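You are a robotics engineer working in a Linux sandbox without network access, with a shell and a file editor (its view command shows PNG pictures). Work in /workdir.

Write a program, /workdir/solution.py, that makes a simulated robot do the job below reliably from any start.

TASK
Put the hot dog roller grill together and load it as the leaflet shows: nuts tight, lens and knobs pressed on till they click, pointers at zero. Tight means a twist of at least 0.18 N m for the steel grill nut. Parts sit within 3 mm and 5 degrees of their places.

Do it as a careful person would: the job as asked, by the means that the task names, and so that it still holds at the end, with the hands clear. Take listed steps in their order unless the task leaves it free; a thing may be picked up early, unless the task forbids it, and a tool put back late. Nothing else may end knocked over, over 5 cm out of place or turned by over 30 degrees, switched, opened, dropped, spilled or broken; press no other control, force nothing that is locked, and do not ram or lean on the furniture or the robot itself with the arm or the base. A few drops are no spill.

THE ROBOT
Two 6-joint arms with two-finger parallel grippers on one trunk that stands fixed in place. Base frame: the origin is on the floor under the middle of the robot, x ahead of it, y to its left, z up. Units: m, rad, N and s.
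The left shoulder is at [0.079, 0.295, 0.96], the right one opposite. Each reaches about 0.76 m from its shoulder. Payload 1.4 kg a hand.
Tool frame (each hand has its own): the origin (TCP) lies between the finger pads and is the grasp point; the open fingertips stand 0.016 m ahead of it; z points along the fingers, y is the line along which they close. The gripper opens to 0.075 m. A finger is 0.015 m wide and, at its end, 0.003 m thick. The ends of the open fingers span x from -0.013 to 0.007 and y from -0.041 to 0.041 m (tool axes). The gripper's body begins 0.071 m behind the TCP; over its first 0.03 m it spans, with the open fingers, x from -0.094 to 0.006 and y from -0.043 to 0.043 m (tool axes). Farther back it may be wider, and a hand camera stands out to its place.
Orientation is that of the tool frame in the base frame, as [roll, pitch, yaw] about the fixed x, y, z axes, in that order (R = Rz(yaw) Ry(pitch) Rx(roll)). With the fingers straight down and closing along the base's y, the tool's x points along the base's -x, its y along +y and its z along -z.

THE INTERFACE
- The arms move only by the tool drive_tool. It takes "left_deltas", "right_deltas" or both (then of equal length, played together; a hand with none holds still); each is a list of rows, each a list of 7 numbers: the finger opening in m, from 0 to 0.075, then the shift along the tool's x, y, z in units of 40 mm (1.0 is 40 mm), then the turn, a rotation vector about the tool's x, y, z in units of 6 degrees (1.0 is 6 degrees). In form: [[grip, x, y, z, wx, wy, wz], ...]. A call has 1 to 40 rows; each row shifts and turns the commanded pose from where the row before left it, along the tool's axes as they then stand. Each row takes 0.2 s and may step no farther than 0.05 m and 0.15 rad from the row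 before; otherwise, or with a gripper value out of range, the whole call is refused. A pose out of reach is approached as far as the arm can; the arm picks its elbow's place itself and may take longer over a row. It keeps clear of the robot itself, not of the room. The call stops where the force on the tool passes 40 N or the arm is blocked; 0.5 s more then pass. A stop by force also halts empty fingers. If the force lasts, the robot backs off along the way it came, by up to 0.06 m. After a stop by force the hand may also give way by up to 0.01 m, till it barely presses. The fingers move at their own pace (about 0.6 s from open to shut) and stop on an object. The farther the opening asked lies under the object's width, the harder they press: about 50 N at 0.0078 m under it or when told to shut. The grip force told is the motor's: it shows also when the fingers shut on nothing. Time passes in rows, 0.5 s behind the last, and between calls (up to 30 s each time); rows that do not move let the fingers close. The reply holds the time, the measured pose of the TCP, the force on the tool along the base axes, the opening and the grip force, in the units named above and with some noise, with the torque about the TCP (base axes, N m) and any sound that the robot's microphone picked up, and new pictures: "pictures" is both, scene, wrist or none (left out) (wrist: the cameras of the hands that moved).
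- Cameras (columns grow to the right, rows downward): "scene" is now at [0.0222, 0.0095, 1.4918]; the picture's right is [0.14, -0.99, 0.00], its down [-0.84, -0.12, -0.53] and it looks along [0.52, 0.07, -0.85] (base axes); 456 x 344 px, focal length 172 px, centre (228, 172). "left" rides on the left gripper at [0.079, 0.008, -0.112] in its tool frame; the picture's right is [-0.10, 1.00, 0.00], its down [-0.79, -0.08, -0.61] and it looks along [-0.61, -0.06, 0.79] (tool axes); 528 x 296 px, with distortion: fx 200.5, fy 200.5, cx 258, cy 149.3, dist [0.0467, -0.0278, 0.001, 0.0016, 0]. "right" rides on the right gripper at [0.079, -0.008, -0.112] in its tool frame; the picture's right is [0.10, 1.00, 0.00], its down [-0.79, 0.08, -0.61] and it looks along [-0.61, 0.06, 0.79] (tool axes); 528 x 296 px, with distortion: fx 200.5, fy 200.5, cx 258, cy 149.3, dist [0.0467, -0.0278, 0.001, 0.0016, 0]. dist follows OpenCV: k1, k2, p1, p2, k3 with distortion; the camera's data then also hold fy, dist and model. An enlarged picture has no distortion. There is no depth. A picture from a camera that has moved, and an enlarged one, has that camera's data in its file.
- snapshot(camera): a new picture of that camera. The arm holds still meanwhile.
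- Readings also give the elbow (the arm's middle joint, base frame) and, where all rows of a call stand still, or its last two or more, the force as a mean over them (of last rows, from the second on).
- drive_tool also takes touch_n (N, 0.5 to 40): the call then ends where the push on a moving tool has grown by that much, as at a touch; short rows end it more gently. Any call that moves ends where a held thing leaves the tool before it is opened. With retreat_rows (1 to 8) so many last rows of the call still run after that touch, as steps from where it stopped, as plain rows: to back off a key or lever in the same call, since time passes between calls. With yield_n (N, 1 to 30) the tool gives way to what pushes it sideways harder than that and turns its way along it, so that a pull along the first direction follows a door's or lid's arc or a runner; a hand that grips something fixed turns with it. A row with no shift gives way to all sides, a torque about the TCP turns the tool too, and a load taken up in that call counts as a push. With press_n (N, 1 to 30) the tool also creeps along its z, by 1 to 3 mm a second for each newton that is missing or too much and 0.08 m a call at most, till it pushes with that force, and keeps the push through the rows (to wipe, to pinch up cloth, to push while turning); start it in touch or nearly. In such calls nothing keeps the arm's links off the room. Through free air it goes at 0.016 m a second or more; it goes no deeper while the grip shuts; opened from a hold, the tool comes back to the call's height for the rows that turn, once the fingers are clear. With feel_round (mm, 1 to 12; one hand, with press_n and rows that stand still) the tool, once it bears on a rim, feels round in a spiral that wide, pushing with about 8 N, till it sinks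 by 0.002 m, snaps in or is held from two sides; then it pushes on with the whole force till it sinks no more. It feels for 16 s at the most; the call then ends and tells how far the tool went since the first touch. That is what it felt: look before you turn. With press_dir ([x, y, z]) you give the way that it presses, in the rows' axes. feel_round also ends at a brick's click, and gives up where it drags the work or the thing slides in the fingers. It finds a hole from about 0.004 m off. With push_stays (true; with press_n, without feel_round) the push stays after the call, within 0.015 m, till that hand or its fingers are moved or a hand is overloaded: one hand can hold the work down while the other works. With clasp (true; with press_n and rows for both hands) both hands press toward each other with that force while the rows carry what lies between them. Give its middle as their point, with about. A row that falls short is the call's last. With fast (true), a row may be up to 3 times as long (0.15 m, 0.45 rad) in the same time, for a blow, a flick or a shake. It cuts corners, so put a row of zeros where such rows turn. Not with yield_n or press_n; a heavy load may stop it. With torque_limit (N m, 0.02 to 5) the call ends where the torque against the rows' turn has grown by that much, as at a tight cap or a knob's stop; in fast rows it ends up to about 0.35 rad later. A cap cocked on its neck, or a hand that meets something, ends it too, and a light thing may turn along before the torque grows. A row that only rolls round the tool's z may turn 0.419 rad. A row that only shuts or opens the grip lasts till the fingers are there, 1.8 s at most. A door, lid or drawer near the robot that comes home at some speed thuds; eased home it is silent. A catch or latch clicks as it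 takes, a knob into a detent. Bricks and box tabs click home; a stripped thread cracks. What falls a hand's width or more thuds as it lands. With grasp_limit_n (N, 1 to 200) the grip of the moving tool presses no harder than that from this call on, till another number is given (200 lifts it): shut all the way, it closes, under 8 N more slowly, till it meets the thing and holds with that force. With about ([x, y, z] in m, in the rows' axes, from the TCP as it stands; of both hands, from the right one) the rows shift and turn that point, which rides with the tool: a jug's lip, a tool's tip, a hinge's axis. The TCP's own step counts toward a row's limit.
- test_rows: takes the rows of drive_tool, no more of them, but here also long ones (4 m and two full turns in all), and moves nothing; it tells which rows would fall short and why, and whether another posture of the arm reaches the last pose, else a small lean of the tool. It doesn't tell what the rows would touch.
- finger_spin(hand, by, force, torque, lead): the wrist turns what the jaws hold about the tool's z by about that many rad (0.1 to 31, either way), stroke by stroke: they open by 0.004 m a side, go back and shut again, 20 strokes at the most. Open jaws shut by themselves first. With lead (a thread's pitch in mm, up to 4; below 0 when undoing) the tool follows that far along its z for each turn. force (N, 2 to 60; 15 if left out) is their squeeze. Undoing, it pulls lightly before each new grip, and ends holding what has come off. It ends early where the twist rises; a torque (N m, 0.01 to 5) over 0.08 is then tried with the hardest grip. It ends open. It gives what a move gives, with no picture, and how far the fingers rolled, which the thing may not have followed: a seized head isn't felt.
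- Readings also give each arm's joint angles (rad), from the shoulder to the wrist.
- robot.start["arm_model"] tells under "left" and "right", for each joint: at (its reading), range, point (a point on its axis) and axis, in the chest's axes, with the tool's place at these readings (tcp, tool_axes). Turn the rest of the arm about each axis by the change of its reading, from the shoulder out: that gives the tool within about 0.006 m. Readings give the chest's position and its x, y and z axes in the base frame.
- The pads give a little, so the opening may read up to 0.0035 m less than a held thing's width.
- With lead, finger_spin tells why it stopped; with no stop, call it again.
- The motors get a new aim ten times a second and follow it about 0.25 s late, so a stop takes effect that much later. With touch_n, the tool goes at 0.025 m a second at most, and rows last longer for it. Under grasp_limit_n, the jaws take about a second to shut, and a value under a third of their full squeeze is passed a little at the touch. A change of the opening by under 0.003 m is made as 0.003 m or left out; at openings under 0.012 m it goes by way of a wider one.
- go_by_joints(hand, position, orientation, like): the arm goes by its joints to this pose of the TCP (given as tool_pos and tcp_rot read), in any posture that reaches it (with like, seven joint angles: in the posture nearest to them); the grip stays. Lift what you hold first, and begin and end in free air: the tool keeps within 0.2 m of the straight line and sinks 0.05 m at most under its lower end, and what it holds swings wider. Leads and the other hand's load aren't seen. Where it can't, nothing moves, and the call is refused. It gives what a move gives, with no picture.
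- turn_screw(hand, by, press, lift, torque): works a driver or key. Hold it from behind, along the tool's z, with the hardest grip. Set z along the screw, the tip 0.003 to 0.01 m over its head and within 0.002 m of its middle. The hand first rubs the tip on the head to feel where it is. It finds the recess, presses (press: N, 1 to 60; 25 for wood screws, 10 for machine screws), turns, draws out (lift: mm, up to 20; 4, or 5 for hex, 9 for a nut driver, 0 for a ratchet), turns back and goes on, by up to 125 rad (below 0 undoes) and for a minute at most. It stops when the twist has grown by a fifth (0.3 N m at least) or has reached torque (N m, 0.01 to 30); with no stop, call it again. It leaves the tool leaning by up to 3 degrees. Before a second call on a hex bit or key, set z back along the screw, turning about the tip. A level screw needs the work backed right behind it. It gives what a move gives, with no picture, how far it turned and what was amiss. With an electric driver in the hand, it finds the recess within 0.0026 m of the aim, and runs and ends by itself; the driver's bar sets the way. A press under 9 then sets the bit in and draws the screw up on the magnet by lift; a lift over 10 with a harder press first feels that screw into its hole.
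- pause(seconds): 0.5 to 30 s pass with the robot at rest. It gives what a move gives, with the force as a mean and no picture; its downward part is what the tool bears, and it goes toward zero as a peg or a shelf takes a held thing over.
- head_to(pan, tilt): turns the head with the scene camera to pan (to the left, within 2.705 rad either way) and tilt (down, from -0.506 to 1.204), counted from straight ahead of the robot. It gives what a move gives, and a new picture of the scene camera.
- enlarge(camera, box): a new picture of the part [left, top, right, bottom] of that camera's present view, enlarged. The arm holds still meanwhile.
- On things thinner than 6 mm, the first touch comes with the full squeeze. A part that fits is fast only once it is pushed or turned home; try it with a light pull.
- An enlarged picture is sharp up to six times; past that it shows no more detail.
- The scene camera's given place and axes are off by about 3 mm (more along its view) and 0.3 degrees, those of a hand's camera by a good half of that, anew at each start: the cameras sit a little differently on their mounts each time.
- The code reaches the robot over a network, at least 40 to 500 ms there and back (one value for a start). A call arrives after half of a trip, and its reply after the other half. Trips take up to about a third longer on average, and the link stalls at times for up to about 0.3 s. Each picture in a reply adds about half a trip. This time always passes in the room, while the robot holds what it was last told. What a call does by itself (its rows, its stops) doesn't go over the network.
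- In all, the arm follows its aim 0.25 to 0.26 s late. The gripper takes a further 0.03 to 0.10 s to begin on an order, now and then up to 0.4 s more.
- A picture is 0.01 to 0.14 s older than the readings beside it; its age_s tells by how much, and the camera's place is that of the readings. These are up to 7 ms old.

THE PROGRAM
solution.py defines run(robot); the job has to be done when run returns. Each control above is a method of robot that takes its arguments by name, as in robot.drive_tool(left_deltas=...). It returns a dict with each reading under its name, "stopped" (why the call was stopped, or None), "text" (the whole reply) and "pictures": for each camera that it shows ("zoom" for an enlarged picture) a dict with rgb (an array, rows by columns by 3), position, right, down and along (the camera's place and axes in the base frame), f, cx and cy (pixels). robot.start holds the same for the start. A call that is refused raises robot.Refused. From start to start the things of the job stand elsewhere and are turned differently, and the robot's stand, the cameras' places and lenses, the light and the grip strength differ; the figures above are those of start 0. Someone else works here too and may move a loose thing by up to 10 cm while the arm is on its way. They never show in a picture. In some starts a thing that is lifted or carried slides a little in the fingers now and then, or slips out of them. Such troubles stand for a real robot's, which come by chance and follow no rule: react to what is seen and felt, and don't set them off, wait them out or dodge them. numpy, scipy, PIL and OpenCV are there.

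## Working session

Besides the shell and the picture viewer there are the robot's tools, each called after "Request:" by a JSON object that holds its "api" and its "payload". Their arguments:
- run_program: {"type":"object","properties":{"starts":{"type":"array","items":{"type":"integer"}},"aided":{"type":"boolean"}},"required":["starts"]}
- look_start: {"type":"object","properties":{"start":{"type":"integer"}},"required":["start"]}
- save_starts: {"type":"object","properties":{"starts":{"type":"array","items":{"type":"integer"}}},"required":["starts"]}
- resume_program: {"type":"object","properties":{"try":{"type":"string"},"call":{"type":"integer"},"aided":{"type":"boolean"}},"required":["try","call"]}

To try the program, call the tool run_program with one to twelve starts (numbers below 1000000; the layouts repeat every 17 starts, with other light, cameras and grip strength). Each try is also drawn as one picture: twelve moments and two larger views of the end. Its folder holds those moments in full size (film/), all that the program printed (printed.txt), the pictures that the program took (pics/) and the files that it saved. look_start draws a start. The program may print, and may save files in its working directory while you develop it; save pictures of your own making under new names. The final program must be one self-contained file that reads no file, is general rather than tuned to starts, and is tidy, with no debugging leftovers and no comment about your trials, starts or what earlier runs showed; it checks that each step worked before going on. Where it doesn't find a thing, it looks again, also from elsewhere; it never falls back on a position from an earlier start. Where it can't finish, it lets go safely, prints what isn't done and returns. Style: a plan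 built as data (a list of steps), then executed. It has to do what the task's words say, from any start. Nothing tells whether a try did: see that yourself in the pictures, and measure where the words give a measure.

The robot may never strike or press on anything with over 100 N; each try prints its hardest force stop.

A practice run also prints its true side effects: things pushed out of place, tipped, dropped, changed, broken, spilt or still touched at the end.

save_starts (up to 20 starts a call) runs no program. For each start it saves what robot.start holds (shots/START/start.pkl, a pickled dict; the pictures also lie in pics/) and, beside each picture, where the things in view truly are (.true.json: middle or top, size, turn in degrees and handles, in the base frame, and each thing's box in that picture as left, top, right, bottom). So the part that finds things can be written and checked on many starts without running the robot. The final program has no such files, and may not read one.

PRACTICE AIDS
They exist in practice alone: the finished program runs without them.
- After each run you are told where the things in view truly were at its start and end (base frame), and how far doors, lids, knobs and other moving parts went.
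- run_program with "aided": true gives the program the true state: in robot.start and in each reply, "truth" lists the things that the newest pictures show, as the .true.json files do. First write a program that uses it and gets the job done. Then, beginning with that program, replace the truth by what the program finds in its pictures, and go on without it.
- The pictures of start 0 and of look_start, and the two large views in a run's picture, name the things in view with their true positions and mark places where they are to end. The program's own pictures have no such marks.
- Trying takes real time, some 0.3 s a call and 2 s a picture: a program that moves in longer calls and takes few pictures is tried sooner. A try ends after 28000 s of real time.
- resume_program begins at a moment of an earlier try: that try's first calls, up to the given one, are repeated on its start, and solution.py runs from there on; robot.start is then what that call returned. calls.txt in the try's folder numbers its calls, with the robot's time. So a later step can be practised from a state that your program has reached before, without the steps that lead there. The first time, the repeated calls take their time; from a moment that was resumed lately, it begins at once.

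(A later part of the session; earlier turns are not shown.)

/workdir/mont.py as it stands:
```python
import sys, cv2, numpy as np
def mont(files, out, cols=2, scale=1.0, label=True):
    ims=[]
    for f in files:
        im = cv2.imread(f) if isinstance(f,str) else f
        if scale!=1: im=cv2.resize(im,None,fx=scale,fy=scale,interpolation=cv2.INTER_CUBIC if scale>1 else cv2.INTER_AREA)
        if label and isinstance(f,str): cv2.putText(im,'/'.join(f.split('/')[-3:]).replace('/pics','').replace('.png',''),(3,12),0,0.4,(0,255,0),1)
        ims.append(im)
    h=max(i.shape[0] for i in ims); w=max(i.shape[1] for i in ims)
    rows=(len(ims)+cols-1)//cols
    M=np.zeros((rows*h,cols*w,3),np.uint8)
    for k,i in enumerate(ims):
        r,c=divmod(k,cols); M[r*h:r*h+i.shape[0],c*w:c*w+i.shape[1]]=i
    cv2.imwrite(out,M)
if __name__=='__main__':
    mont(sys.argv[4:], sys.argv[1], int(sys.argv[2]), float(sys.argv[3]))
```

```bash
cd /workdir; ls runs/*/chk_*.pkl | wc -l; ls runs/*/chk_*.pkl | cut -d/ -f2 | sort | uniq -c | tr '\n' ' '; cat exp/common.py; cat exp/e13.py; sed -n '/^def locate/,/^def /p' src/d_vision.py
```

```text
435
     19 019_start17      19 019_start19      14 019_start23      22 019_start24      21 020_start20      25 020_start22      23 020_start25      23 020_start29      23 021_start34      10 021_start36       7 021_start37      22 021_start38      25 024_start49      24 024_start52      39 024_start53      25 024_start54      31 031_start56      18 031_start57      23 031_start59      22 031_start69 def which(robot):
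    import glob
    for f in glob.glob('/workdir/shots/*/start.pkl'):
        s=pickle.load(open(f,'rb'))
        if norm(np.subtract(s['left_tool_pos'],robot.start['left_tool_pos']))+norm(s['pictures']['scene']['position']-np.array(robot.start['pictures']['scene']['position']))<0.0015: return int(f.split('/')[-2])
def snap(job,arm,name,pts):
    v=arm.view(pts); cv2.imwrite(f'z_{LOG[0].n:04d}_{name}.jpg',v.rgb[:,:,::-1]); return v
def hsnap(job,name,pts):
    v=job.head.view(pts); cv2.imwrite(f'z_{LOG[0].n:04d}_{name}.jpg',v.rgb[:,:,::-1]); return v
def traced(cls,name,before=None,after=None):
    f=getattr(cls,name)
    def g(self,*a,**k):
        if before: log(N(),'>>',name,before(self,*a,**k))
        r=f(self,*a,**k)
        if after: log(N(),'<<',name,after(self,r,*a,**k))
        return r
    setattr(cls,name,g)
def tilt(T): return np.arccos(-T[2,2])/DEG
traced(Job,'pick',lambda j,g,*a:f'{g.thing.kind.name} {g.arm.side} cost {g.cost:.1f} hold {F(g.hold[:3,3]*1e3,0)} tilt {tilt(g.hold):.0f} lean {lean(g.tool):.0f} '+show(j,g.thing.T))
traced(Job,'pull',lambda j,p:f'{p.thing.kind.name} {p.arm.side} cost {p.cost:.1f} tilt {tilt(p.start):.0f} push {p.push} '+show(j,p.thing.T)+' way '+F(p.way*1e3,0)+' to '+show(j,p.end),lambda j,r,p:show(j,p.thing.T))
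traced(Job,'relay',lambda j,r:f'{r.first.thing.kind.name} {r.first.arm.side}->{r.second.arm.side if r.second else None} cost {r.cost:.1f} tip {np.arccos(r.first.thing.T[2,2])/DEG:.0f} -> {np.arccos((r.tool@inv(r.first.hold))[2,2])/DEG:.0f} tilts {tilt(r.first.tool):.0f} {tilt(r.tool):.0f} to '+show(j,r.tool@inv(r.first.hold)))
traced(Job,'find_again',lambda j,t:f'{t.kind.name} '+show(j,t.T))
traced(Job,'lower',None,lambda j,r,arm,*a:f'{r} '+show(j,arm.load()))
traced(Job,"recover",lambda j,*a,**k:(a,k))
_measure=Job.measure
def measure(self,thing,home,views,sc):
    try: return _measure(self,thing,home,views,sc)
    finally:
        fit=LAST['fit']; prior,cov=LAST['prior'],LAST['cov']
        if views[-1] is not None:
            for i,v in enumerate(views): overlay(v,thing.kind.shape,fit.T,sc,f'{LOG[0].n:04d}_check{i} {fit.share:.2f}')
            log(N(),'<< check',thing.kind.name,f'share {fit.share:.2f} n {fit.count} off',F(offset(prior,fit.T)*U),'sd',F(np.sqrt(np.diag(fit.covariance))*U,2),show(self,fit.T))
            for v in views: v.maps={}
            pickle.dump((thing.kind.name,prior,cov,[({k:x for k,x in v.__dict__.items() if k not in('image','screens')},[(sh.__dict__,T,m) for sh,T,m in v.screens]) for v in views],self.scene.grill,[(t.kind.name,t.T) for t in self.scene.things if t is not thing],[(sh.__dict__,T,m) for sh,T,m in sc[:1]],None),open(f'chk_{LOG[0].n:04d}.pkl','wb'))
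Job.measure=measure
traced(Job,'centre',lambda j,s,t:t.kind.name)
traced(Job,'look_down',lambda j,t,h:t.kind.name)
traced(Job,'take_hold',lambda j,g:f'{g.thing.kind.name} {g.arm.side}')
_over=Job.overview
def overview(self):
    try: return _over(self)
    finally: fit=LAST['fit']; log(N(),'OVER',f'share {fit.share:.2f} n {fit.count} off',F(offset(LAST['prior'],fit.T)*U))
Job.overview=overview
_follow=Arm.follow
def follow(self,o,poses,*a,**k):
    r=_follow(self,o,poses,*a,**k); log(N(),'  fo',self.side[0],len(poses),'miss',F(r*U),'F',F(self.force),'M',F(self.moment,2),f'w {self.width*1e3:.1f} f {self.squeeze:.0f} t {LOG[0].t:.0f}'); return r
Arm.follow=follow
_tw=Arm.twist_about
def tw(self,p): r=_tw(self,p); log(N(),f'  twist {r:.2f} yaw {heading(self.tool())/DEG:.1f}'); return r
Arm.twist_about=tw
traced(Job,'lay_aside',lambda j,*a,**k:'')
traced(Job,'wring',lambda j,*a:'',lambda j,r,*a:r)
traced(Job,'press',lambda j,*a:'')
traced(Job,'sight',None,lambda j,r,k,*a:f'{k.name} '+(show(j,r.T) if r else 'none'))
_print=print
def print(*a,**k):
    if k: return _print(*a,**k)
    _print(N(),*a); log(N(),'!!',*a)
def go(job,steps):
    fails=0
    try:
        for step in steps:
            checkpoint(job,step.name.replace(' ','_')); log(N(),'== STEP',step.name,f't {LOG[0].t:.0f} cpu {time.process_time():.0f}')
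            try: job.carry_out(step)
            except Trouble as e:
                print('GAVE UP',step.name,e); fails+=1
                if fails>1 or any(a.held for a in job.arms): break
                for t in job.scene.things:
                    if t.astray: t.astray,t.placed=False,True
    finally:
        job.withdraw(); checkpoint(job,'end'); hsnap(job,'end',padded(H(job,0,0,60)[:3,3],0.16)); print(f'END t {LOG[0].t:.0f} cpu {time.process_time():.0f}')
_pointing=pointing
def pointing(kind,view,T):
    r=_pointing(kind,view,T)
    if kind is KNOB:
        log(N(),f'  pointing {heading(r)/DEG:.1f}')
        c=view.project(apply(T,(0,0,.022))); s=norm(view.project(apply(T,(0.016,0,.022)))-c)+norm(view.project(apply(T,(0,0.016,.022)))-c)
        im=view.rgb[:,:,::-1].copy()
        for u,v in view.project(apply(T@r,[(x,0,.022) for x in (0,.013,.015)])): cv2.circle(im,(int(round(u)),int(round(v))),1,(0,255,0),-1)
        im=im[max(int(c[1]-s),0):max(int(c[1]+s),1),max(int(c[0]-s),0):max(int(c[0]+s),1)]
        if im.size: cv2.imwrite(f'p_{LOG[0].n:04d}.jpg',im)
    return r
_realign=Arm.realign
def realign(self):
    a=offset(self.reading,self.aim)*U; was=self.adrift; t=LOG[0].t; _realign(self); log(N(),' REALIGN',self.side[0],was,self.adrift,F(a),'->',F(offset(self.reading,self.aim)*U),f'{LOG[0].t-t:.1f}s')
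Arm.realign=realign
_rest=Arm.come_to_rest
def rest(self):
    n,b=LOG[0].n,self.reading; _rest(self)
    if LOG[0].n>n: log(N(),'  rest',self.side[0],LOG[0].n-n,f'q3 {self.q[2]/DEG:.0f} moved',F((offset(b,self.reading)*U)[:3]))
Arm.come_to_rest=rest

traced(Job,'feel_middle',lambda j,*a:'',lambda j,r,arm,*a:f'{r} '+show(j,arm.load()))
traced(Job,'inspect',lambda j,t:f'{t.kind.name} '+F(t.T[:3,3]*1e3,0),lambda j,r,t:f'{t in j.scene.things} tip {np.arccos(t.T[2,2])/DEG:.0f} '+F(t.T[:3,3]*1e3,0))
_find_lie=find_lie
def find_lie(kind,spot,views,screens):
    f=_find_lie(kind,spot,views,screens); log(N(),f'  lie share {f.share:.2f} n {f.count} tip {np.arccos(f.T[2,2])/DEG:.0f}')
    for i,v in enumerate(views): overlay(v,kind.shape,f.T,screens,f'{LOG[0].n:04d}_lie{i} {f.share:.2f}')
    return f
def run(robot):
    robot=Rec(robot); job=begin(robot); job.survey(); sc=job.scene
    say([sum(t.kind is k for t in sc.things) for k in KINDS]); go(job,make_plan())
def locate(shape, prior, covariance, views, screens=(), enough=0.72, samples=2000):
    """Search the poses that the covariance allows around the prior, and refine the best of them."""
    first = refine(shape, prior, views, prior, covariance, screens)
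    if first.share >= enough or not first.count:
        return first
    random = np.random.default_rng(0)
    values, vectors = np.linalg.eigh(covariance)
    root = vectors * np.sqrt(np.maximum(values, 0))
    kept = np.zeros((1, 6))
    for scale, reach in ((1.0, 6), (0.4, 3), (0.15, 2)):
        z = np.r_[kept, kept[random.integers(len(kept), size=samples)] + scale * random.normal(size=(samples, 6))]
        poses = nudged(prior, z @ root.T)
        score = rate_poses(shape, poses, views, screens, reach, 14.0, prior) - 0.003 * (z ** 2).sum(axis=1)
        best = np.argsort(-score)[:20]
        kept = z[best]
    fits = [refine(shape, T, views, prior, covariance, screens) for T in poses[best[:3]]]
    whiten = np.linalg.inv(root)
    return max([first, *fits], key=lambda fit: fit.share - 0.003 * norm(whiten @ offset(prior, fit.T)) ** 2)


def zoom_box(wide, points, most):
```

```bash
cd /workdir; cat exp/rec.py; cat tr.sh; W=220 sh tr.sh 031_start57 285 350
```

```text
import pickle, time, os
np.set_printoptions(precision=2,suppress=True,linewidth=200)
U=np.array([1e3]*3+[57.3]*3)
LOG=[]
def log(*a):
    with open('trace.txt','a') as f: print(*a,file=f)
def F(v,d=1): return '['+' '.join(f'{x:.{d}f}' for x in np.ravel(v))+']'
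class Rec:
    def __init__(s,robot):
        s.r=robot; s.start=robot.start; s.Refused=robot.Refused; s.f=open('log.pkl','wb'); s.n=0; s.dump('start',{},robot.start); s.t=0; s.job=None; s.base=0; LOG.append(s)
    def dump(s,name,k,r):
        d={a:b for a,b in r.items() if a!='pictures'}
        d['pictures']={c:{a:b for a,b in p.items() if a!='rgb'} for c,p in r.get('pictures',{}).items()}
        pickle.dump((s.n,name,k,d),s.f); s.f.flush()
    def __getattr__(s,name):
        if name.startswith('__'): raise AttributeError(name)
        def call(**k):
            r=getattr(s.r,name)(**k); s.n+=1; s.dump(name,k,r); s.t=r.get('t',s.t)
            if r.get('stopped'): log(f'#{s.n} STOPPED',r['stopped'])
            if r.get('heard'): log(f'#{s.n} HEARD',r['heard'])
            return r
        return call
def N(): return f'#{LOG[0].n}'
def overlay(view,shape,T,screens,name):
    im=cv2.resize(view.rgb[:,:,::-1],None,fx=1.5,fy=1.5,interpolation=cv2.INTER_CUBIC)
    P=view.visible(shape,T,screens,5)[0]
    for u,v in (view.project(apply(T,P))+0.5)*1.5-0.5: cv2.circle(im,(int(round(u*4)),int(round(v*4))),3,(0,255,0),-1,cv2.LINE_AA,2)
    cv2.putText(im,name,(3,14),0,.5,(255,255,0),1); cv2.imwrite(f'o_{name.split()[0]}.jpg',im,[cv2.IMWRITE_JPEG_QUALITY,88])
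def shape_name(shape): return 'grill' if shape is GRILL else next((k.name.split()[-1] for k in KINDS if k.shape is shape),'fingers')
_locate=locate
LAST={}
def locate(shape,prior,cov,views,screens=(),**k):
    fit=_locate(shape,prior,cov,views,screens,**k); LAST.update(shape=shape,cov=cov,fit=fit,prior=prior,T=fit.T.copy(),views=[(v,v.camera.copy()) for v in views]); return fit
_observe=Arm.observe
def observe(self,shape,place,views,slack,screens=(),*a,**k):
    tool=self.tool(); t0=time.process_time(); r=_observe(self,shape,place,views,slack,screens,*a,**k); fit=LAST['fit']
    name=f'{LOG[0].n:04d}_{shape_name(shape)}'
    for i,(v,cam) in enumerate(LAST['views']):
        keep=v.camera; v.camera=cam; overlay(v,shape,LAST['T'],screens,name+'b'*i+f' {fit.share:.2f}'); v.camera=keep
    log(N(),'SEE',self.side[0],shape_name(shape),'ok' if r else 'FAIL',f'share {fit.share:.2f} n {fit.count} off',F(offset(LAST['prior'],LAST['T'])*U),'sd',F(np.sqrt(np.diag(fit.covariance))*U,2),'tool',F(offset(tool,self.tool())*U),f'{time.process_time()-t0:.1f}s')
    return r
Arm.observe=observe
_move=Arm.move
def move(self,T,*a,**k):
    way=offset(self.tool(),T); r=_move(self,T,*a,**k)
    log(N(),'  mv',self.side[0],'way',F((way*U)[:3],0),'miss',F(offset(self.tool(),T)*U),'lead',F((self.lead*U)[:3],0),'F',F(self.force),'M',F(self.moment,2),f'w {self.width*1e3:.1f}'+(' push '+F(k['push']) if 'push' in k else ''))
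    return r
Arm.move=move
_swing=Arm.swing
def swing(self,path,*a,**k):
    _swing(self,path,*a,**k); log(N(),' swing',self.side[0],'q',F(self.q/DEG,0),'miss',F(offset(self.reading,self.aim)*U),f't {LOG[0].t:.0f}')
Arm.swing=swing
_jaws=Arm.jaws
def jaws(self,o,**k):
    tool=self.tool(); _jaws(self,o,**k); log(N(),' jaws',self.side[0],f'{o*1e3:.1f} -> {self.width*1e3:.1f} f {self.reply[self.side+"_gripper_force"]:.0f} moved',F(offset(tool,self.tool())*U),'F',F(self.force))
Arm.jaws=jaws
def H(job,x,y,z,yaw=0): return job.scene.grill@at(x*MM,y*MM,z*MM)@turn(EZ,yaw*DEG)
def show(job,T): L=inv(job.scene.grill)@T; return F(L[:3,3]*1e3)+f' yaw {heading(L)/DEG:.1f}'
def say(*a): print(*a); log(N(),'==',*a)
def dump_state(job,name):
    pickle.dump(dict(grill=job.scene.grill,leaflet=job.scene.leaflet,fixtures=[(next((k.name for k in KINDS if k.stand is s),None),T) for s,T in job.scene.fixtures[2:]],things=[(t.kind.name,t.T,t.doubt,t.placed,t.astray) for t in job.scene.things],fix=job.head.fix,
        arms=[dict({k:getattr(a,k) for k in ('x','P','aim','q','lash','lead','opening','grip','calibrated','mount','reading')},held=job.scene.things.index(a.held) if a.held else None) for a in job.arms]),open(name,'wb'))

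def checkpoint(job,name): dump_state(job,f'state_{LOG[0].n+getattr(LOG[0],"base",0)}_{name}.pkl')
def restore(robot,path):
    st=pickle.load(open(path,'rb')); now=robot.start; s0=int(path.split('_start')[1].split('/')[0]); robot.base=int(path.split('state_')[1].split('_')[0])
    first=pickle.load(open(os.path.dirname(path)+'/first.pkl','rb')); robot.start=first; job=Job(robot); robot.start=now
    K={k.name:k for k in KINDS}; sc=job.scene=Scene(st['grill'],st['leaflet']); sc.fixtures+=[(K[n].stand,T) for n,T in st['fixtures']]; sc.things=[Thing(K[n],*r) for n,*r in st['things']]
    job.head.fix=st['fix']; job.head.wide.camera=job.head.wide.camera@st['fix']
    for a,d in zip(job.arms,st['arms']):
        held=d.pop('held'); a.__dict__.update(d); a.held=None if held is None else sc.things[held]
        x,P=a.x.copy(),a.P.copy(); a.note(now); a.x,a.P=x,P
    pickle.dump(first,open('first.pkl','wb')); return job
def begin(robot):
    pickle.dump(robot.start,open('first.pkl','wb')); return Job(robot)
# usage: tr.sh RUN_START from to [extra exclude]
grep -v "${4:-  mv\| swing\|  rest\|jaws}" runs/$1/trace.txt | awk -v a=$2 -v b=$3 '{n=substr($1,2)+0} n>=a && n<=b' | grep -v "^#[0-9]* ==  *[a-z]" | cut -c1-${W:-150}
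#299 >> find_again axle cover [227.6 301.4 0.4] yaw 71.1
#301 << sight axle cover [227.5 298.9 0.4] yaw 72.5
#301 << pull [227.6 301.4 0.4] yaw 71.1
#301 >> pull axle cover left cost 51.8 tilt 60 push 0 [227.5 298.9 0.4] yaw 72.5 way [24 -15 0] to [243.0 287.2 0.5] yaw 68.6
#303 SEE l cover ok share 0.74 n 171 off [0.7 0.3 -0.5 -0.2 -0.1 -0.5] sd [0.89 0.47 0.52 0.20 0.21 0.33] tool [0.1 0.1 0.5 0.1 -0.0 0.0] 0.0s
#325 >> find_again axle cover [243.0 287.2 0.5] yaw 68.6
#327 << sight axle cover [243.2 293.2 0.5] yaw 67.4
#327 << pull [243.0 287.2 0.5] yaw 68.6
#327 !! right axle cover: no hand gets hold of the axle cover
#327 >> recover ((), {'keep': Kind(name='axle cover', count=2, shape=<<run_path>.Shape object at 0x7f6d37b52cf0>, colour=((0.05, 0.62), (1.02, 1.5), (1.22, 2.6)), face=(76, 20, 8), period=180, holds=array([[[-0.87,  0.  
#328 OVER share 0.64 n 570 off [0.4 -0.0 -0.3 0.0 -0.1 -0.0]
#328 >> find_again axle cover [243.2 293.2 0.5] yaw 67.4
#329 << sight axle cover [243.1 293.2 0.5] yaw 67.5
#329 !! right axle cover: no hand gets hold of the axle cover
#329 >> recover ((), {'keep': None})
#330 OVER share 0.64 n 570 off [0.4 -0.0 -0.3 0.0 -0.1 -0.0]
#330 >> find_again axle cover [243.1 293.2 0.5] yaw 67.5
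#331 << sight axle cover [243.4 293.2 0.4] yaw 68.0
#331 !! right axle cover: no hand gets hold of the axle cover
#331 >> recover ((), {'keep': Kind(name='axle cover', count=2, shape=<<run_path>.Shape object at 0x7f6d37b52cf0>, colour=((0.05, 0.62), (1.02, 1.5), (1.22, 2.6)), face=(76, 20, 8), period=180, holds=array([[[-0.87,  0.  
#332 OVER share 0.64 n 568 off [0.4 -0.0 -0.3 0.0 -0.1 -0.0]
#332 >> find_again axle cover [243.4 293.2 0.4] yaw 68.0
#333 << sight axle cover [243.2 293.3 0.4] yaw 67.5
#333 !! right axle cover: no hand gets hold of the axle cover
#333 >> recover ((), {'keep': None})
#334 OVER share 0.64 n 570 off [0.4 -0.0 -0.3 -0.0 -0.1 -0.0]
#334 >> find_again axle cover [243.2 293.3 0.4] yaw 67.5
#335 << sight axle cover [243.4 293.1 0.4] yaw 68.0
#335 !! right axle cover: no hand gets hold of the axle cover
#335 >> recover ((), {'keep': Kind(name='axle cover', count=2, shape=<<run_path>.Shape object at 0x7f6d37b52cf0>, colour=((0.05, 0.62), (1.02, 1.5), (1.22, 2.6)), face=(76, 20, 8), period=180, holds=array([[[-0.87,  0.  
#336 OVER share 0.64 n 569 off [0.4 -0.0 -0.3 -0.0 -0.1 -0.0]
#336 >> find_again axle cover [243.4 293.1 0.4] yaw 68.0
#337 << sight axle cover [243.3 293.3 0.4] yaw 67.4
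#337 !! right axle cover: no hand gets hold of the axle cover
#337 >> recover ((), {'keep': None})
#338 OVER share 0.64 n 571 off [0.4 -0.0 -0.3 -0.0 -0.1 -0.0]
#338 >> find_again axle cover [243.3 293.3 0.4] yaw 67.4
#339 << sight axle cover [243.4 293.1 0.4] yaw 68.0
#339 !! right axle cover: no hand gets hold of the axle cover
#339 >> recover ((), {'keep': Kind(name='axle cover', count=2, shape=<<run_path>.Shape object at 0x7f6d37b52cf0>, colour=((0.05, 0.62), (1.02, 1.5), (1.22, 2.6)), face=(76, 20, 8), period=180, holds=array([[[-0.87,  0.  
#340 OVER share 0.64 n 570 off [0.4 -0.0 -0.4 -0.0 -0.1 -0.0]
#340 >> find_again axle cover [243.4 293.1 0.4] yaw 68.0
#341 << sight axle cover [243.2 293.3 0.4] yaw 67.3
#341 !! right axle cover: no hand gets hold of the axle cover
#341 >> recover ((), {'keep': None})
#342 OVER share 0.64 n 575 off [0.4 -0.0 -0.3 0.0 -0.1 -0.0]
#342 >> find_again axle cover [243.2 293.3 0.4] yaw 67.3
#343 << sight axle cover [243.4 293.1 0.4] yaw 67.9
#343 !! GAVE UP right axle cover it went wrong too often
#343 == STEP left nut t 478 cpu 130
#343 >> pick nut left cost 2.5 hold [-8 0 23] tilt 35 lean 0 [-163.7 -116.4 -0.2] yaw -0.1
#343 >> take_hold nut left
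#345 SEE l nut ok share 0.64 n 155 off [-1.9 -0.6 0.8 -0.1 0.1 -0.0] sd [0.21 0.29 0.26 0.22 0.26 0.23] tool [0.3 0.4 -0.7 0.1 -0.0 0.0] 0.4s
#350 SEE l nut ok share 0.83 n 122 off [-0.5 0.6 0.3 0.3 0.1 -0.0] sd [0.24 0.31 0.16 0.21 0.23 1.51] tool [-0.0 0.0 0.0 0.0 0.0 0.0] 0.4s
```

```bash
cd /workdir; W=200 sh tr.sh 031_start57 225 327 "jaws\|  rest" | cut -c1-190; ls runs/031_start57/*.pkl | grep state | tr '\n' ' '; ls runs/031_start57 | head -0; ls /workdir/tries 2>/dev/null | tail -3; cat rstudy.py | head -30
```

```text
#225 SEE l roller ok share 0.74 n 148 off [0.1 -0.3 -0.3 -0.1 -0.0 -0.0] sd [0.12 0.27 0.39 0.21 1.50 0.08] tool [0.0 0.0 0.0 -0.0 -0.0 0.0] 0.4s
#225 SEE l grill ok share 0.76 n 296 off [-0.4 -0.2 -0.3 -0.1 0.1 -0.0] sd [0.12 0.21 0.18 0.08 0.06 0.05] tool [0.2 0.1 0.3 0.1 -0.1 0.0] 0.1s
#226   mv l way [-0 -0 -1] miss [1.0 0.1 2.3 0.1 -0.0 0.2] lead [-1 -2 -5] F [0.7 -0.1 -0.6] M [0.05 0.03 0.01] w 20.8
#227   mv l way [1 0 2] miss [0.8 -0.1 2.3 0.0 0.0 0.1] lead [-0 -2 -3] F [-0.6 -0.2 -0.9] M [0.05 -0.02 -0.01] w 20.8
#228   mv l way [1 -0 2] miss [0.2 0.4 0.6 0.1 0.1 0.1] lead [0 -2 -1] F [-0.4 1.9 -1.2] M [0.02 0.00 0.00] w 20.8
#229   mv l way [0 0 -9] miss [-1.3 1.3 -2.7 0.2 0.3 0.2] lead [0 -2 -1] F [0.4 -0.1 0.0] M [0.07 0.04 -0.02] w 20.8 push [0.0 0.0 0.0]
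#230   mv l way [-1 1 -7] miss [-1.6 1.3 -5.7 0.2 0.3 0.1] lead [-0 -1 -1] F [0.0 1.0 -0.1] M [-0.11 -0.03 -0.05] w 20.8 push [-0.0 -0.0 -0.0]
#231   mv l way [-2 1 -7] miss [1.3 0.4 -1.8 0.2 -0.2 -0.1] lead [-0 -1 -1] F [-0.1 -0.6 -1.3] M [0.05 0.02 -0.02] w 20.8 push [-0.0 -0.0 -1.2]
#232   mv l way [1 0 -6] miss [1.1 0.6 -1.0 0.1 -0.4 -0.0] lead [-0 -1 -1] F [-1.4 1.0 -0.3] M [0.15 0.00 -0.04] w 20.8 push [-0.0 -0.0 -1.2]
#233   mv l way [1 1 -1] miss [1.1 -0.7 0.2 0.0 -0.3 -0.1] lead [-0 -1 -1] F [-2.9 0.3 2.3] M [0.06 0.00 0.06] w 20.8 push [-0.0 -0.0 -2.4]
#233 << lower True [-34.6 0.7 75.8] yaw -89.9
#236   mv l way [-7 -0 34] miss [0.5 -1.0 6.0 -0.2 -0.6 -0.3] lead [0 0 0] F [0.2 0.8 -1.8] M [-0.02 -0.02 0.02] w 26.7
#237 SEE l grill ok share 0.74 n 357 off [0.3 1.0 0.9 0.1 -0.0 0.2] sd [0.10 0.22 0.18 0.08 0.06 0.04] tool [-0.1 -0.7 -0.9 -0.1 0.0 -0.2] 0.1s
#238 OVER share 0.63 n 578 off [0.4 -0.0 -0.4 0.0 -0.2 -0.0]
#238 << check roller share 0.78 n 182 off [-0.5 0.0 -0.1 -0.1 -0.0 0.1] sd [0.13 0.24 0.28 0.20 5.00 0.11] [-34.0 0.0 75.9] yaw -89.9
#238 == STEP left axle cover t 318 cpu 48
#238 >> pull axle cover left cost 0.9 tilt 40 push 0 [109.2 324.7 0.3] yaw 88.0 way [-58 2 -0] to [90.1 328.6 0.2] yaw 60.1
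#239  swing l q [-3 58 74 11 87 86] miss [3.3 2.2 -2.0 -0.2 -0.3 0.4] t 339
#240 SEE l cover ok share 0.84 n 133 off [2.6 -2.6 -1.8 0.2 0.1 -0.4] sd [0.44 0.27 0.71 0.33 0.29 0.23] tool [0.4 0.6 1.7 -0.0 -0.2 0.1] 0.4s
#241   mv l way [24 -0 -27] miss [1.3 -1.3 -3.7 0.0 0.3 0.0] lead [0 0 0] F [-1.8 0.4 0.0] M [0.00 0.00 0.02] w 0.0
#242   mv l way [1 -1 -4] miss [-1.4 -1.7 -0.1 0.0 0.3 -0.1] lead [1 -1 -3] F [-3.3 0.7 0.7] M [0.00 0.00 -0.02] w 0.0
#243   mv l way [-1 -2 -0] miss [-1.6 0.3 -0.2 0.0 0.2 -0.1] lead [-0 -2 -3] F [-1.2 -0.6 -0.2] M [-0.02 -0.02 -0.01] w 0.0
#244   mv l way [9 -0 -12] miss [1.8 0.8 1.1 0.1 -0.2 0.1] lead [-1 -2 -3] F [-1.9 -0.1 0.7] M [-0.02 -0.01 -0.01] w 0.0
#245   mv l way [-17 2 1] miss [-3.3 2.2 -0.1 0.0 0.6 0.0] lead [-1 -2 -3] F [2.8 0.0 1.1] M [0.01 0.01 0.01] w 0.0 push [0.0 0.0 0.0]
#246   mv l way [-23 3 -0] miss [-3.0 1.9 -2.3 0.2 0.7 0.2] lead [-3 -1 -3] F [0.7 -0.2 0.5] M [0.03 -0.01 0.00] w 0.0 push [0.0 0.0 0.0]
#247   mv l way [-22 3 -2] miss [-4.8 1.1 -2.7 0.2 1.4 0.2] lead [-4 0 -4] F [1.5 -0.8 0.4] M [0.00 -0.01 0.02] w 0.0 push [0.0 0.0 0.0]
#248   mv l way [-5 1 -3] miss [-3.2 0.2 -2.5 0.3 1.5 0.2] lead [-7 1 -5] F [0.2 -0.6 1.7] M [0.02 -0.01 0.01] w 0.0
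#250   mv l way [4 -0 30] miss [1.4 -0.6 4.1 0.0 -0.3 0.1] lead [0 0 0] F [1.5 0.8 -1.4] M [0.00 -0.01 0.05] w 0.0
#250 >> find_again axle cover [90.1 328.6 0.2] yaw 60.1
#251  swing l q [-57 -16 114 80 90 -0] miss [-2.7 -4.1 -0.0 -0.2 0.3 0.0] t 357
#252 << sight axle cover [86.3 329.7 0.2] yaw 66.0
#252 << pull [90.1 328.6 0.2] yaw 60.1
#252 >> pick axle cover left cost 6.6 hold [-19 0 20] tilt 40 lean 0 [86.3 329.7 0.2] yaw 66.0
#252 >> take_hold axle cover left
#254  swing l q [3 73 33 53 123 50] miss [3.9 -2.6 -0.3 0.2 -0.8 -0.1] t 364
#255 SEE l cover ok share 0.87 n 253 off [3.2 1.7 -1.7 0.5 -0.1 0.2] sd [0.13 0.13 0.14 0.10 0.21 0.07] tool [0.2 -0.4 1.6 -0.2 -0.1 -0.1] 0.5s
#258   mv l way [7 -2 -27] miss [-1.1 -1.0 -2.7 0.2 0.1 0.0] lead [0 0 0] F [0.2 0.3 0.5] M [-0.05 0.00 0.00] w 72.4
#260   mv l way [-1 -1 -23] miss [0.7 -0.4 0.0 0.2 -0.3 0.1] lead [-1 -1 -2] F [-0.1 -0.2 0.1] M [0.00 -0.01 -0.01] w 72.4
#265   mv l way [-0 -0 35] miss [1.8 -0.3 1.9 -0.1 -0.5 0.0] lead [0 0 0] F [-1.2 1.1 -0.9] M [0.01 0.03 0.02] w 38.9
#266 SEE l cover ok share 0.82 n 215 off [1.5 2.0 0.1 -0.4 0.7 -0.2] sd [0.14 0.13 0.08 0.09 0.12 0.09] tool [0.0 -0.0 -0.0 0.0 -0.0 -0.0] 0.5s
#267  swing l q [21 40 77 27 104 17] miss [5.5 -4.4 8.2 -0.6 -1.7 -0.3] t 383
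#268 SEE l cover ok share 0.84 n 146 off [-0.0 -0.0 0.0 0.0 0.0 0.0] sd [0.25 0.10 0.15 0.12 0.10 0.08] tool [-0.0 0.0 0.0 -0.0 -0.0 0.0] 0.3s
#268 SEE l grill ok share 0.79 n 107 off [-0.0 0.5 0.1 0.1 -0.0 -0.0] sd [0.52 0.23 0.35 0.14 0.12 0.16] tool [0.0 -0.2 -0.3 -0.1 0.0 0.0] 0.1s
#269   mv l way [2 -4 -9] miss [-0.3 -1.2 -5.2 0.1 0.2 -0.3] lead [0 0 0] F [0.0 -1.0 -1.6] M [0.00 0.01 0.00] w 38.9
#270   mv l way [-0 -1 -11] miss [1.0 -0.3 1.9 -0.1 -0.2 -0.2] lead [-0 -1 -4] F [0.9 -0.1 -1.6] M [0.03 0.08 0.00] w 38.9
#271 SEE l cover ok share 0.81 n 147 off [0.0 -0.0 -0.1 -0.0 0.1 0.0] sd [0.25 0.09 0.15 0.11 0.11 0.07] tool [-0.0 -0.0 -0.0 -0.0 -0.0 0.0] 0.3s
#271 SEE l grill ok share 0.75 n 119 off [0.1 -0.3 -0.2 -0.0 -0.0 0.0] sd [0.44 0.23 0.27 0.13 0.12 0.15] tool [-0.1 0.2 0.2 0.0 0.0 -0.0] 0.1s
#272   mv l way [1 -1 -0] miss [0.2 -0.1 0.5 -0.0 -0.1 -0.2] lead [-0 -1 -4] F [0.4 1.6 -0.8] M [-0.02 0.04 0.02] w 38.9
#273   mv l way [0 -0 -10] miss [0.0 0.7 0.7 -0.1 0.1 0.1] lead [-0 -1 -4] F [0.1 -0.3 0.0] M [0.06 0.01 0.00] w 38.9 push [0.0 0.0 0.0]
#274   mv l way [0 1 -7] miss [0.1 0.3 -0.8 -0.2 0.2 0.3] lead [-0 -1 -4] F [1.0 0.2 -0.4] M [0.02 0.03 -0.01] w 38.9 push [-0.0 -0.0 -0.0]
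#275   mv l way [0 0 -7] miss [-0.2 0.6 -1.1 -0.1 0.3 0.4] lead [-0 -0 -4] F [-0.4 0.1 0.0] M [-0.02 0.03 -0.03] w 38.9 push [-0.0 -0.0 -0.0]
#276   mv l way [-0 1 -6] miss [-0.1 0.4 0.1 -0.1 0.2 0.3] lead [-0 -0 -4] F [-0.2 0.1 -0.9] M [-0.01 0.03 -0.01] w 38.9 push [-0.0 -0.0 -0.0]
#277   mv l way [-0 0 0] miss [0.0 0.2 0.6 -0.1 0.3 0.3] lead [-0 -0 -4] F [-0.9 0.0 3.6] M [0.00 0.30 -0.01] w 38.9 push [-0.0 -0.0 -1.2]
#277 << lower True [26.6 111.8 84.6] yaw -0.3
#280   mv l way [0 0 35] miss [1.7 -0.8 5.4 -0.1 -0.3 -0.0] lead [0 0 0] F [0.2 -0.7 -0.1] M [-0.02 -0.02 0.00] w 72.1
#281 SEE l grill ok share 0.87 n 33 off [0.5 0.4 0.0 0.0 -0.0 0.1] sd [0.56 0.27 0.45 0.15 0.12 0.12] tool [-0.2 -0.4 -0.1 -0.0 0.0 -0.1] 0.1s
#282 OVER share 0.65 n 512 off [0.4 -0.0 -0.4 0.0 -0.1 -0.0]
#282 << check axle cover share 0.78 n 172 off [0.3 -0.4 -0.6 0.1 0.2 -0.4] sd [0.24 0.11 0.17 0.28 0.10 0.09] [26.8 111.6 84.4] yaw -0.4
#282 == STEP right axle cover t 396 cpu 65
#282 >> pull axle cover left cost 49.5 tilt 60 push 0 [217.7 300.7 0.4] yaw 82.8 way [28 4 0] to [227.6 301.4 0.4] yaw 71.1
#283  swing l q [-9 67 76 -17 66 -105] miss [0.1 -0.4 -3.0 -0.1 -0.1 -0.1] t 410
#284 SEE l cover ok share 0.76 n 156 off [0.5 -0.6 -1.6 0.2 -0.0 -0.0] sd [0.77 0.54 0.48 0.20 0.22 0.35] tool [0.4 0.1 1.3 -0.1 -0.1 -0.0] 0.0s
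#285   mv l way [24 -9 -19] miss [-0.3 -0.6 -3.2 0.1 0.3 0.3] lead [0 0 0] F [-2.1 0.2 0.6] M [0.01 -0.05 -0.01] w 0.0
#286   mv l way [-0 -1 -3] miss [-1.3 -0.6 -2.5 -0.0 0.3 -0.1] lead [-0 -0 -2] F [1.2 1.1 0.4] M [-0.04 0.04 -0.06] w 0.0
#287   mv l way [12 -5 -10] miss [0.6 -0.5 -0.8 0.0 0.1 -0.1] lead [-0 -0 -2] F [-1.3 0.1 0.8] M [0.00 0.01 -0.01] w 0.0
#288   mv l way [10 1 -1] miss [0.7 -0.2 0.1 0.1 0.2 -0.0] lead [-0 -0 -2] F [-1.7 -0.1 0.7] M [0.01 -0.02 -0.02] w 0.0 push [0.0 0.0 0.0]
#290   mv l way [10 1 0] miss [0.2 -0.1 -0.6 0.1 -0.0 -0.1] lead [0 -1 -2] F [-1.9 1.0 0.2] M [0.00 -0.03 0.01] w 0.0 push [0.0 0.0 0.0]
#292   mv l way [9 1 -1] miss [-0.9 -0.2 -3.2 -0.0 0.3 -0.1] lead [0 -1 -2] F [0.1 -0.2 -0.2] M [0.02 0.01 -0.03] w 0.0 push [0.0 0.0 0.0]
#294   mv l way [-1 -0 -3] miss [-1.0 0.0 -2.6 0.1 0.5 -0.0] lead [-0 -1 -4] F [-1.6 0.2 0.8] M [0.02 0.00 0.00] w 0.0
#299   mv l way [-4 -1 30] miss [0.6 0.8 4.2 -0.0 -0.1 0.1] lead [0 0 0] F [0.4 0.1 -0.3] M [0.04 -0.02 0.01] w 0.0
#299 >> find_again axle cover [227.6 301.4 0.4] yaw 71.1
#300  swing l q [-57 -17 115 80 90 -0] miss [-1.5 -0.9 1.4 -0.0 0.3 0.5] t 433
#301 << sight axle cover [227.5 298.9 0.4] yaw 72.5
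#301 << pull [227.6 301.4 0.4] yaw 71.1
#301 >> pull axle cover left cost 51.8 tilt 60 push 0 [227.5 298.9 0.4] yaw 72.5 way [24 -15 0] to [243.0 287.2 0.5] yaw 68.6
#302  swing l q [-7 69 72 -15 66 -105] miss [0.2 -0.1 -0.8 -0.2 -0.3 -0.2] t 446
#303 SEE l cover ok share 0.74 n 171 off [0.7 0.3 -0.5 -0.2 -0.1 -0.5] sd [0.89 0.47 0.52 0.20 0.21 0.33] tool [0.1 0.1 0.5 0.1 -0.0 0.0] 0.0s
#304   mv l way [24 -10 -16] miss [-1.9 -1.6 -2.5 -0.1 0.2 -0.1] lead [0 0 0] F [-2.1 0.9 2.0] M [0.00 -0.02 0.00] w 0.0
#305   mv l way [-2 -2 -3] miss [-2.1 -1.3 -3.8 -0.1 0.4 0.0] lead [-1 -1 -2] F [-0.2 -0.1 -0.1] M [0.01 0.02 0.02] w 0.0
#306   mv l way [-2 -1 -4] miss [-0.7 -0.6 -1.3 -0.2 0.1 -0.1] lead [-3 -2 -4] F [1.0 -1.0 -0.6] M [0.01 -0.06 -0.03] w 0.0
#307   mv l way [12 -6 -9] miss [2.3 1.4 1.9 -0.0 -0.4 0.2] lead [-3 -2 -4] F [-2.3 -0.6 -0.1] M [-0.01 -0.02 0.02] w 0.0
#308   mv l way [2 1 2] miss [0.7 0.8 1.7 -0.1 -0.3 0.1] lead [-1 -1 -3] F [-2.6 -0.4 0.9] M [-0.05 -0.03 -0.05] w 0.0
#311   mv l way [8 -4 2] miss [0.6 -0.3 -1.4 0.4 0.2 -0.0] lead [-1 -1 -3] F [-0.8 0.3 0.0] M [-0.01 -0.02 -0.02] w 0.0 push [0.0 0.0 0.0]
#314   mv l way [9 -5 -1] miss [1.5 -0.7 1.6 0.5 -0.0 -0.0] lead [-1 -1 -4] F [-1.3 0.5 0.6] M [-0.01 -0.04 -0.02] w 0.0 push [0.0 0.0 0.0]
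#317   mv l way [9 -6 2] miss [-1.3 -1.1 -3.1 0.4 0.4 -0.2] lead [-0 -2 -3] F [1.2 0.1 0.0] M [0.00 0.03 -0.01] w 0.0 push [0.0 0.0 0.0]
#319   mv l way [-1 -1 -3] miss [-1.0 -0.8 -1.9 0.4 0.8 -0.1] lead [-1 -2 -5] F [0.5 1.0 1.3] M [-0.04 0.01 -0.02] w 0.0
#325   mv l way [-3 2 30] miss [4.0 2.2 11.6 0.1 -0.7 0.2] lead [0 0 0] F [-1.4 -0.8 -0.3] M [0.00 -0.06 0.00] w 0.0
#325 >> find_again axle cover [243.0 287.2 0.5] yaw 68.6
#326  swing l q [-57 -17 115 79 90 -0] miss [-3.1 -2.7 1.7 -0.3 0.3 0.4] t 478
#327 << sight axle cover [243.2 293.2 0.5] yaw 67.4
#327 << pull [243.0 287.2 0.5] yaw 68.6
#327 !! right axle cover: no hand gets hold of the axle cover
#327 >> recover ((), {'keep': Kind(name='axle cover', count=2, shape=<<run_path>.Shape object at 0x7f6d37b52cf0>, colour=((0.05, 0.62), (1.02, 1.5), (1.22, 2.6)), face=(76, 20, 8), period=18
runs/031_start57/state_129_roller_2.pkl runs/031_start57/state_15_drip_pan.pkl runs/031_start57/state_161_roller_3.pkl runs/031_start57/state_185_roller_4.pkl runs/031_start57/state_211_roller_5.pkl runs/031_start57/state_238_left_axle_cover.pkl runs/031_start57/state_282_right_axle_cover.pkl runs/031_start57/state_343_left_nut.pkl runs/031_start57/state_512_right_nut.pkl runs/031_start57/state_664_lens.pkl runs/031_start57/state_701_left_knob.pkl runs/031_start57/state_736_right_knob.pkl runs/031_start57/state_785_splash_guard.pkl runs/031_start57/state_819_wiener_1.pkl runs/031_start57/state_838_end.pkl runs/031_start57/state_90_roller_1.pkl from fallfit import *
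from multiprocessing import Pool
import copy
def setup(s):
    d=f'/workdir/runs/030_start{s}'; fs=sorted(glob.glob(d+'/state_*.pkl'),key=lambda f:int(f.split('state_')[1].split('_')[0])); st=pickle.load(open(fs[0],'rb')); en=pickle.load(open(fs[-1],'rb')); out=[]
    for side,dd in zip(SIDES,en['arms']):
        a=Arm(types.SimpleNamespace(start=pickle.load(open(d+'/first.pkl','rb'))),side); dd.pop('held'); a.__dict__.update(dd); out.append(a)
    return scene_of(st),out
def make(s,seed):
    sc,arms=setup(s); rng=np.random.default_rng(seed); kind,ang=[(NUT,39),(NUT,90),(NUT,180),(LENS,115)][seed%4]
    th=rng.choice([t for t in sc.things if t.kind is kind]); p0=th.T[:3,3].copy()
    while True:
        T=at(*(p0[:2]+rng.normal(size=2)*0.025),TABLE_Z)@turn(EZ,rng.uniform(0,6.3))@kind.lie(ang)
        if sc.gap(apply(shifted(T,.003*EZ),kind.shape.surface())[None],.003,[th])[0]>0 and (inv(sc.leaflet)@T)[0,3]>-0.325: break
    th.T=T; return sc,arms,th,ang
def one(c):
    s,seed=c; sc,arms,th,ang=make(s,seed); o=f'{s} {seed} {th.kind.name} {ang} at {(th.T[:2,3]*1e3).round()}:'; t=time.time()
    for k in range(4):
        if not th.fallen(): return o+f' OK {time.time()-t:.0f}s'
        r=plan_righting(sc,arms,th)
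        if not r: return o+' NONE'
        x=r.first.thing; T=r.tool@inv(r.first.hold); a=np.arccos(T[2,2])/DEG; o+=f' {x.kind.name[0]}{r.first.arm.side[0]}{a:.0f}({r.cost:.0f})'
        x.T=level(T,TABLE_Z) if a<35 else T
    return o+' LOOP'
if __name__=='__main__':
    for o in Pool(2).imap(one,[(s,i) for s in map(int,sys.argv[1].split(',')) for i in range(int(sys.argv[2]))]): print(o,flush=True)
```

```bash
cd /workdir; ls runs/031_start57/ | grep -v "^o_\|^chk\|^state\|^p_" | head; python3 mont.py v/a.png 2 1 runs/031_start57/pics/000_scene.png $(ls runs/031_start57/film/* | tail -1) 2>&1 | tail -1; grep -h "" runs/031_start57/printed.txt | tail -30 | cut -c1-200; cat fallfit.py | head -12
```

```text
calls.txt
film
film.png
first.pkl
log.pkl
pics
printed.txt
solution.py
trace.txt
z_0839_end.jpg
#15 [1, 4, 2, 5, 2, 2, 1, 1]
#327 right axle cover: no hand gets hold of the axle cover
#329 right axle cover: no hand gets hold of the axle cover
#331 right axle cover: no hand gets hold of the axle cover
#333 right axle cover: no hand gets hold of the axle cover
#335 right axle cover: no hand gets hold of the axle cover
#337 right axle cover: no hand gets hold of the axle cover
#339 right axle cover: no hand gets hold of the axle cover
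#341 right axle cover: no hand gets hold of the axle cover
#343 GAVE UP right axle cover it went wrong too often
#819 wiener 1: no hand gets hold of the wiener
#822 wiener 1: no hand gets hold of the wiener
#824 wiener 1: no hand gets hold of the wiener
#826 wiener 1: no hand gets hold of the wiener
#828 wiener 1: no hand gets hold of the wiener
#830 wiener 1: no hand gets hold of the wiener
#832 wiener 1: no hand gets hold of the wiener
#834 wiener 1: no hand gets hold of the wiener
#836 GAVE UP wiener 1 it went wrong too often
#839 END t 1415 cpu 168
import sys,time; sys.path.insert(0,'/workdir')
from chk import *
CASES=[(0,0,LENS),(0,1,NUT),(0,2,NUT),(3,0,KNOB),(3,1,KNOB),(7,0,NUT),(7,1,NUT),(10,0,LENS),(10,1,NUT),(10,2,NUT)]
def scene_of(st):
    sc=Scene(st['grill'],st['leaflet']); sc.fixtures+=[(K[n].stand,T) for n,T in st['fixtures']]; sc.things=[Thing(K[n],*r) for n,*r in st['things']]; return sc
def case(s,i):
    d=f'/workdir/runs/026_start{s}'; D=pickle.load(open(d+'/falls.pkl','rb')); sc=scene_of(pickle.load(open(glob.glob(d+'/state_*pano.pkl')[0],'rb')))
    _,p,vs=D['out'][i]; views=[]
    for pic_,cam,tool,w in vs:
        v=View(pic_,cam); v.screens=[(hand_shape(w),tool,2*MM)]; views.append(v)
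    return p,views,[(s,T,.5*MM) for s,T in sc.solids()],sc
def inspect(kind,views,p,scr):
```

Request:
{"api": "look_start", "payload": {"start": 57}}

```text
t: 0.0
left_tool_pos: [0.244, 0.4834, 0.9829]
left_tcp_rot: [3.127, -0.002, -3.14]
left_contact_force: [-0.1, 0.8, 0.6]
left_moment: [-0.03, -0.02, 0.0]
left_gripper_width: 0.0751
left_gripper_force: 0.0
left_joint angles: [-0.672, 0.072, 0.0, 1.74, 1.323, 1.583, -0.67]
left_elbow: [0.0911, 0.3239, 1.2229]
right_tool_pos: [0.28, -0.443, 0.9822]
right_tcp_rot: [-3.129, 0.001, 3.138]
right_contact_force: [0.1, -0.6, -0.2]
right_moment: [0.01, 0.01, 0.02]
right_gripper_width: 0.0751
right_gripper_force: 0.0
right_joint angles: [-0.49, 0.099, 0.0, 1.712, 1.323, 1.581, -0.487]
right_elbow: [0.101, -0.3219, 1.2232]
chest position: [0.0, 0.0001, 0.96]
chest axes: [[1.0, -0.0004, 0.0], [0.0004, 1.0, 0.0], [0.0, 0.0, 1.0]]
head pan, tilt: [0.169, 1.049]
pictures: runs/032_start57/pics/000_scene.png, runs/032_start57/pics/000_right.png, runs/032_start57/pics/000_left.png
```

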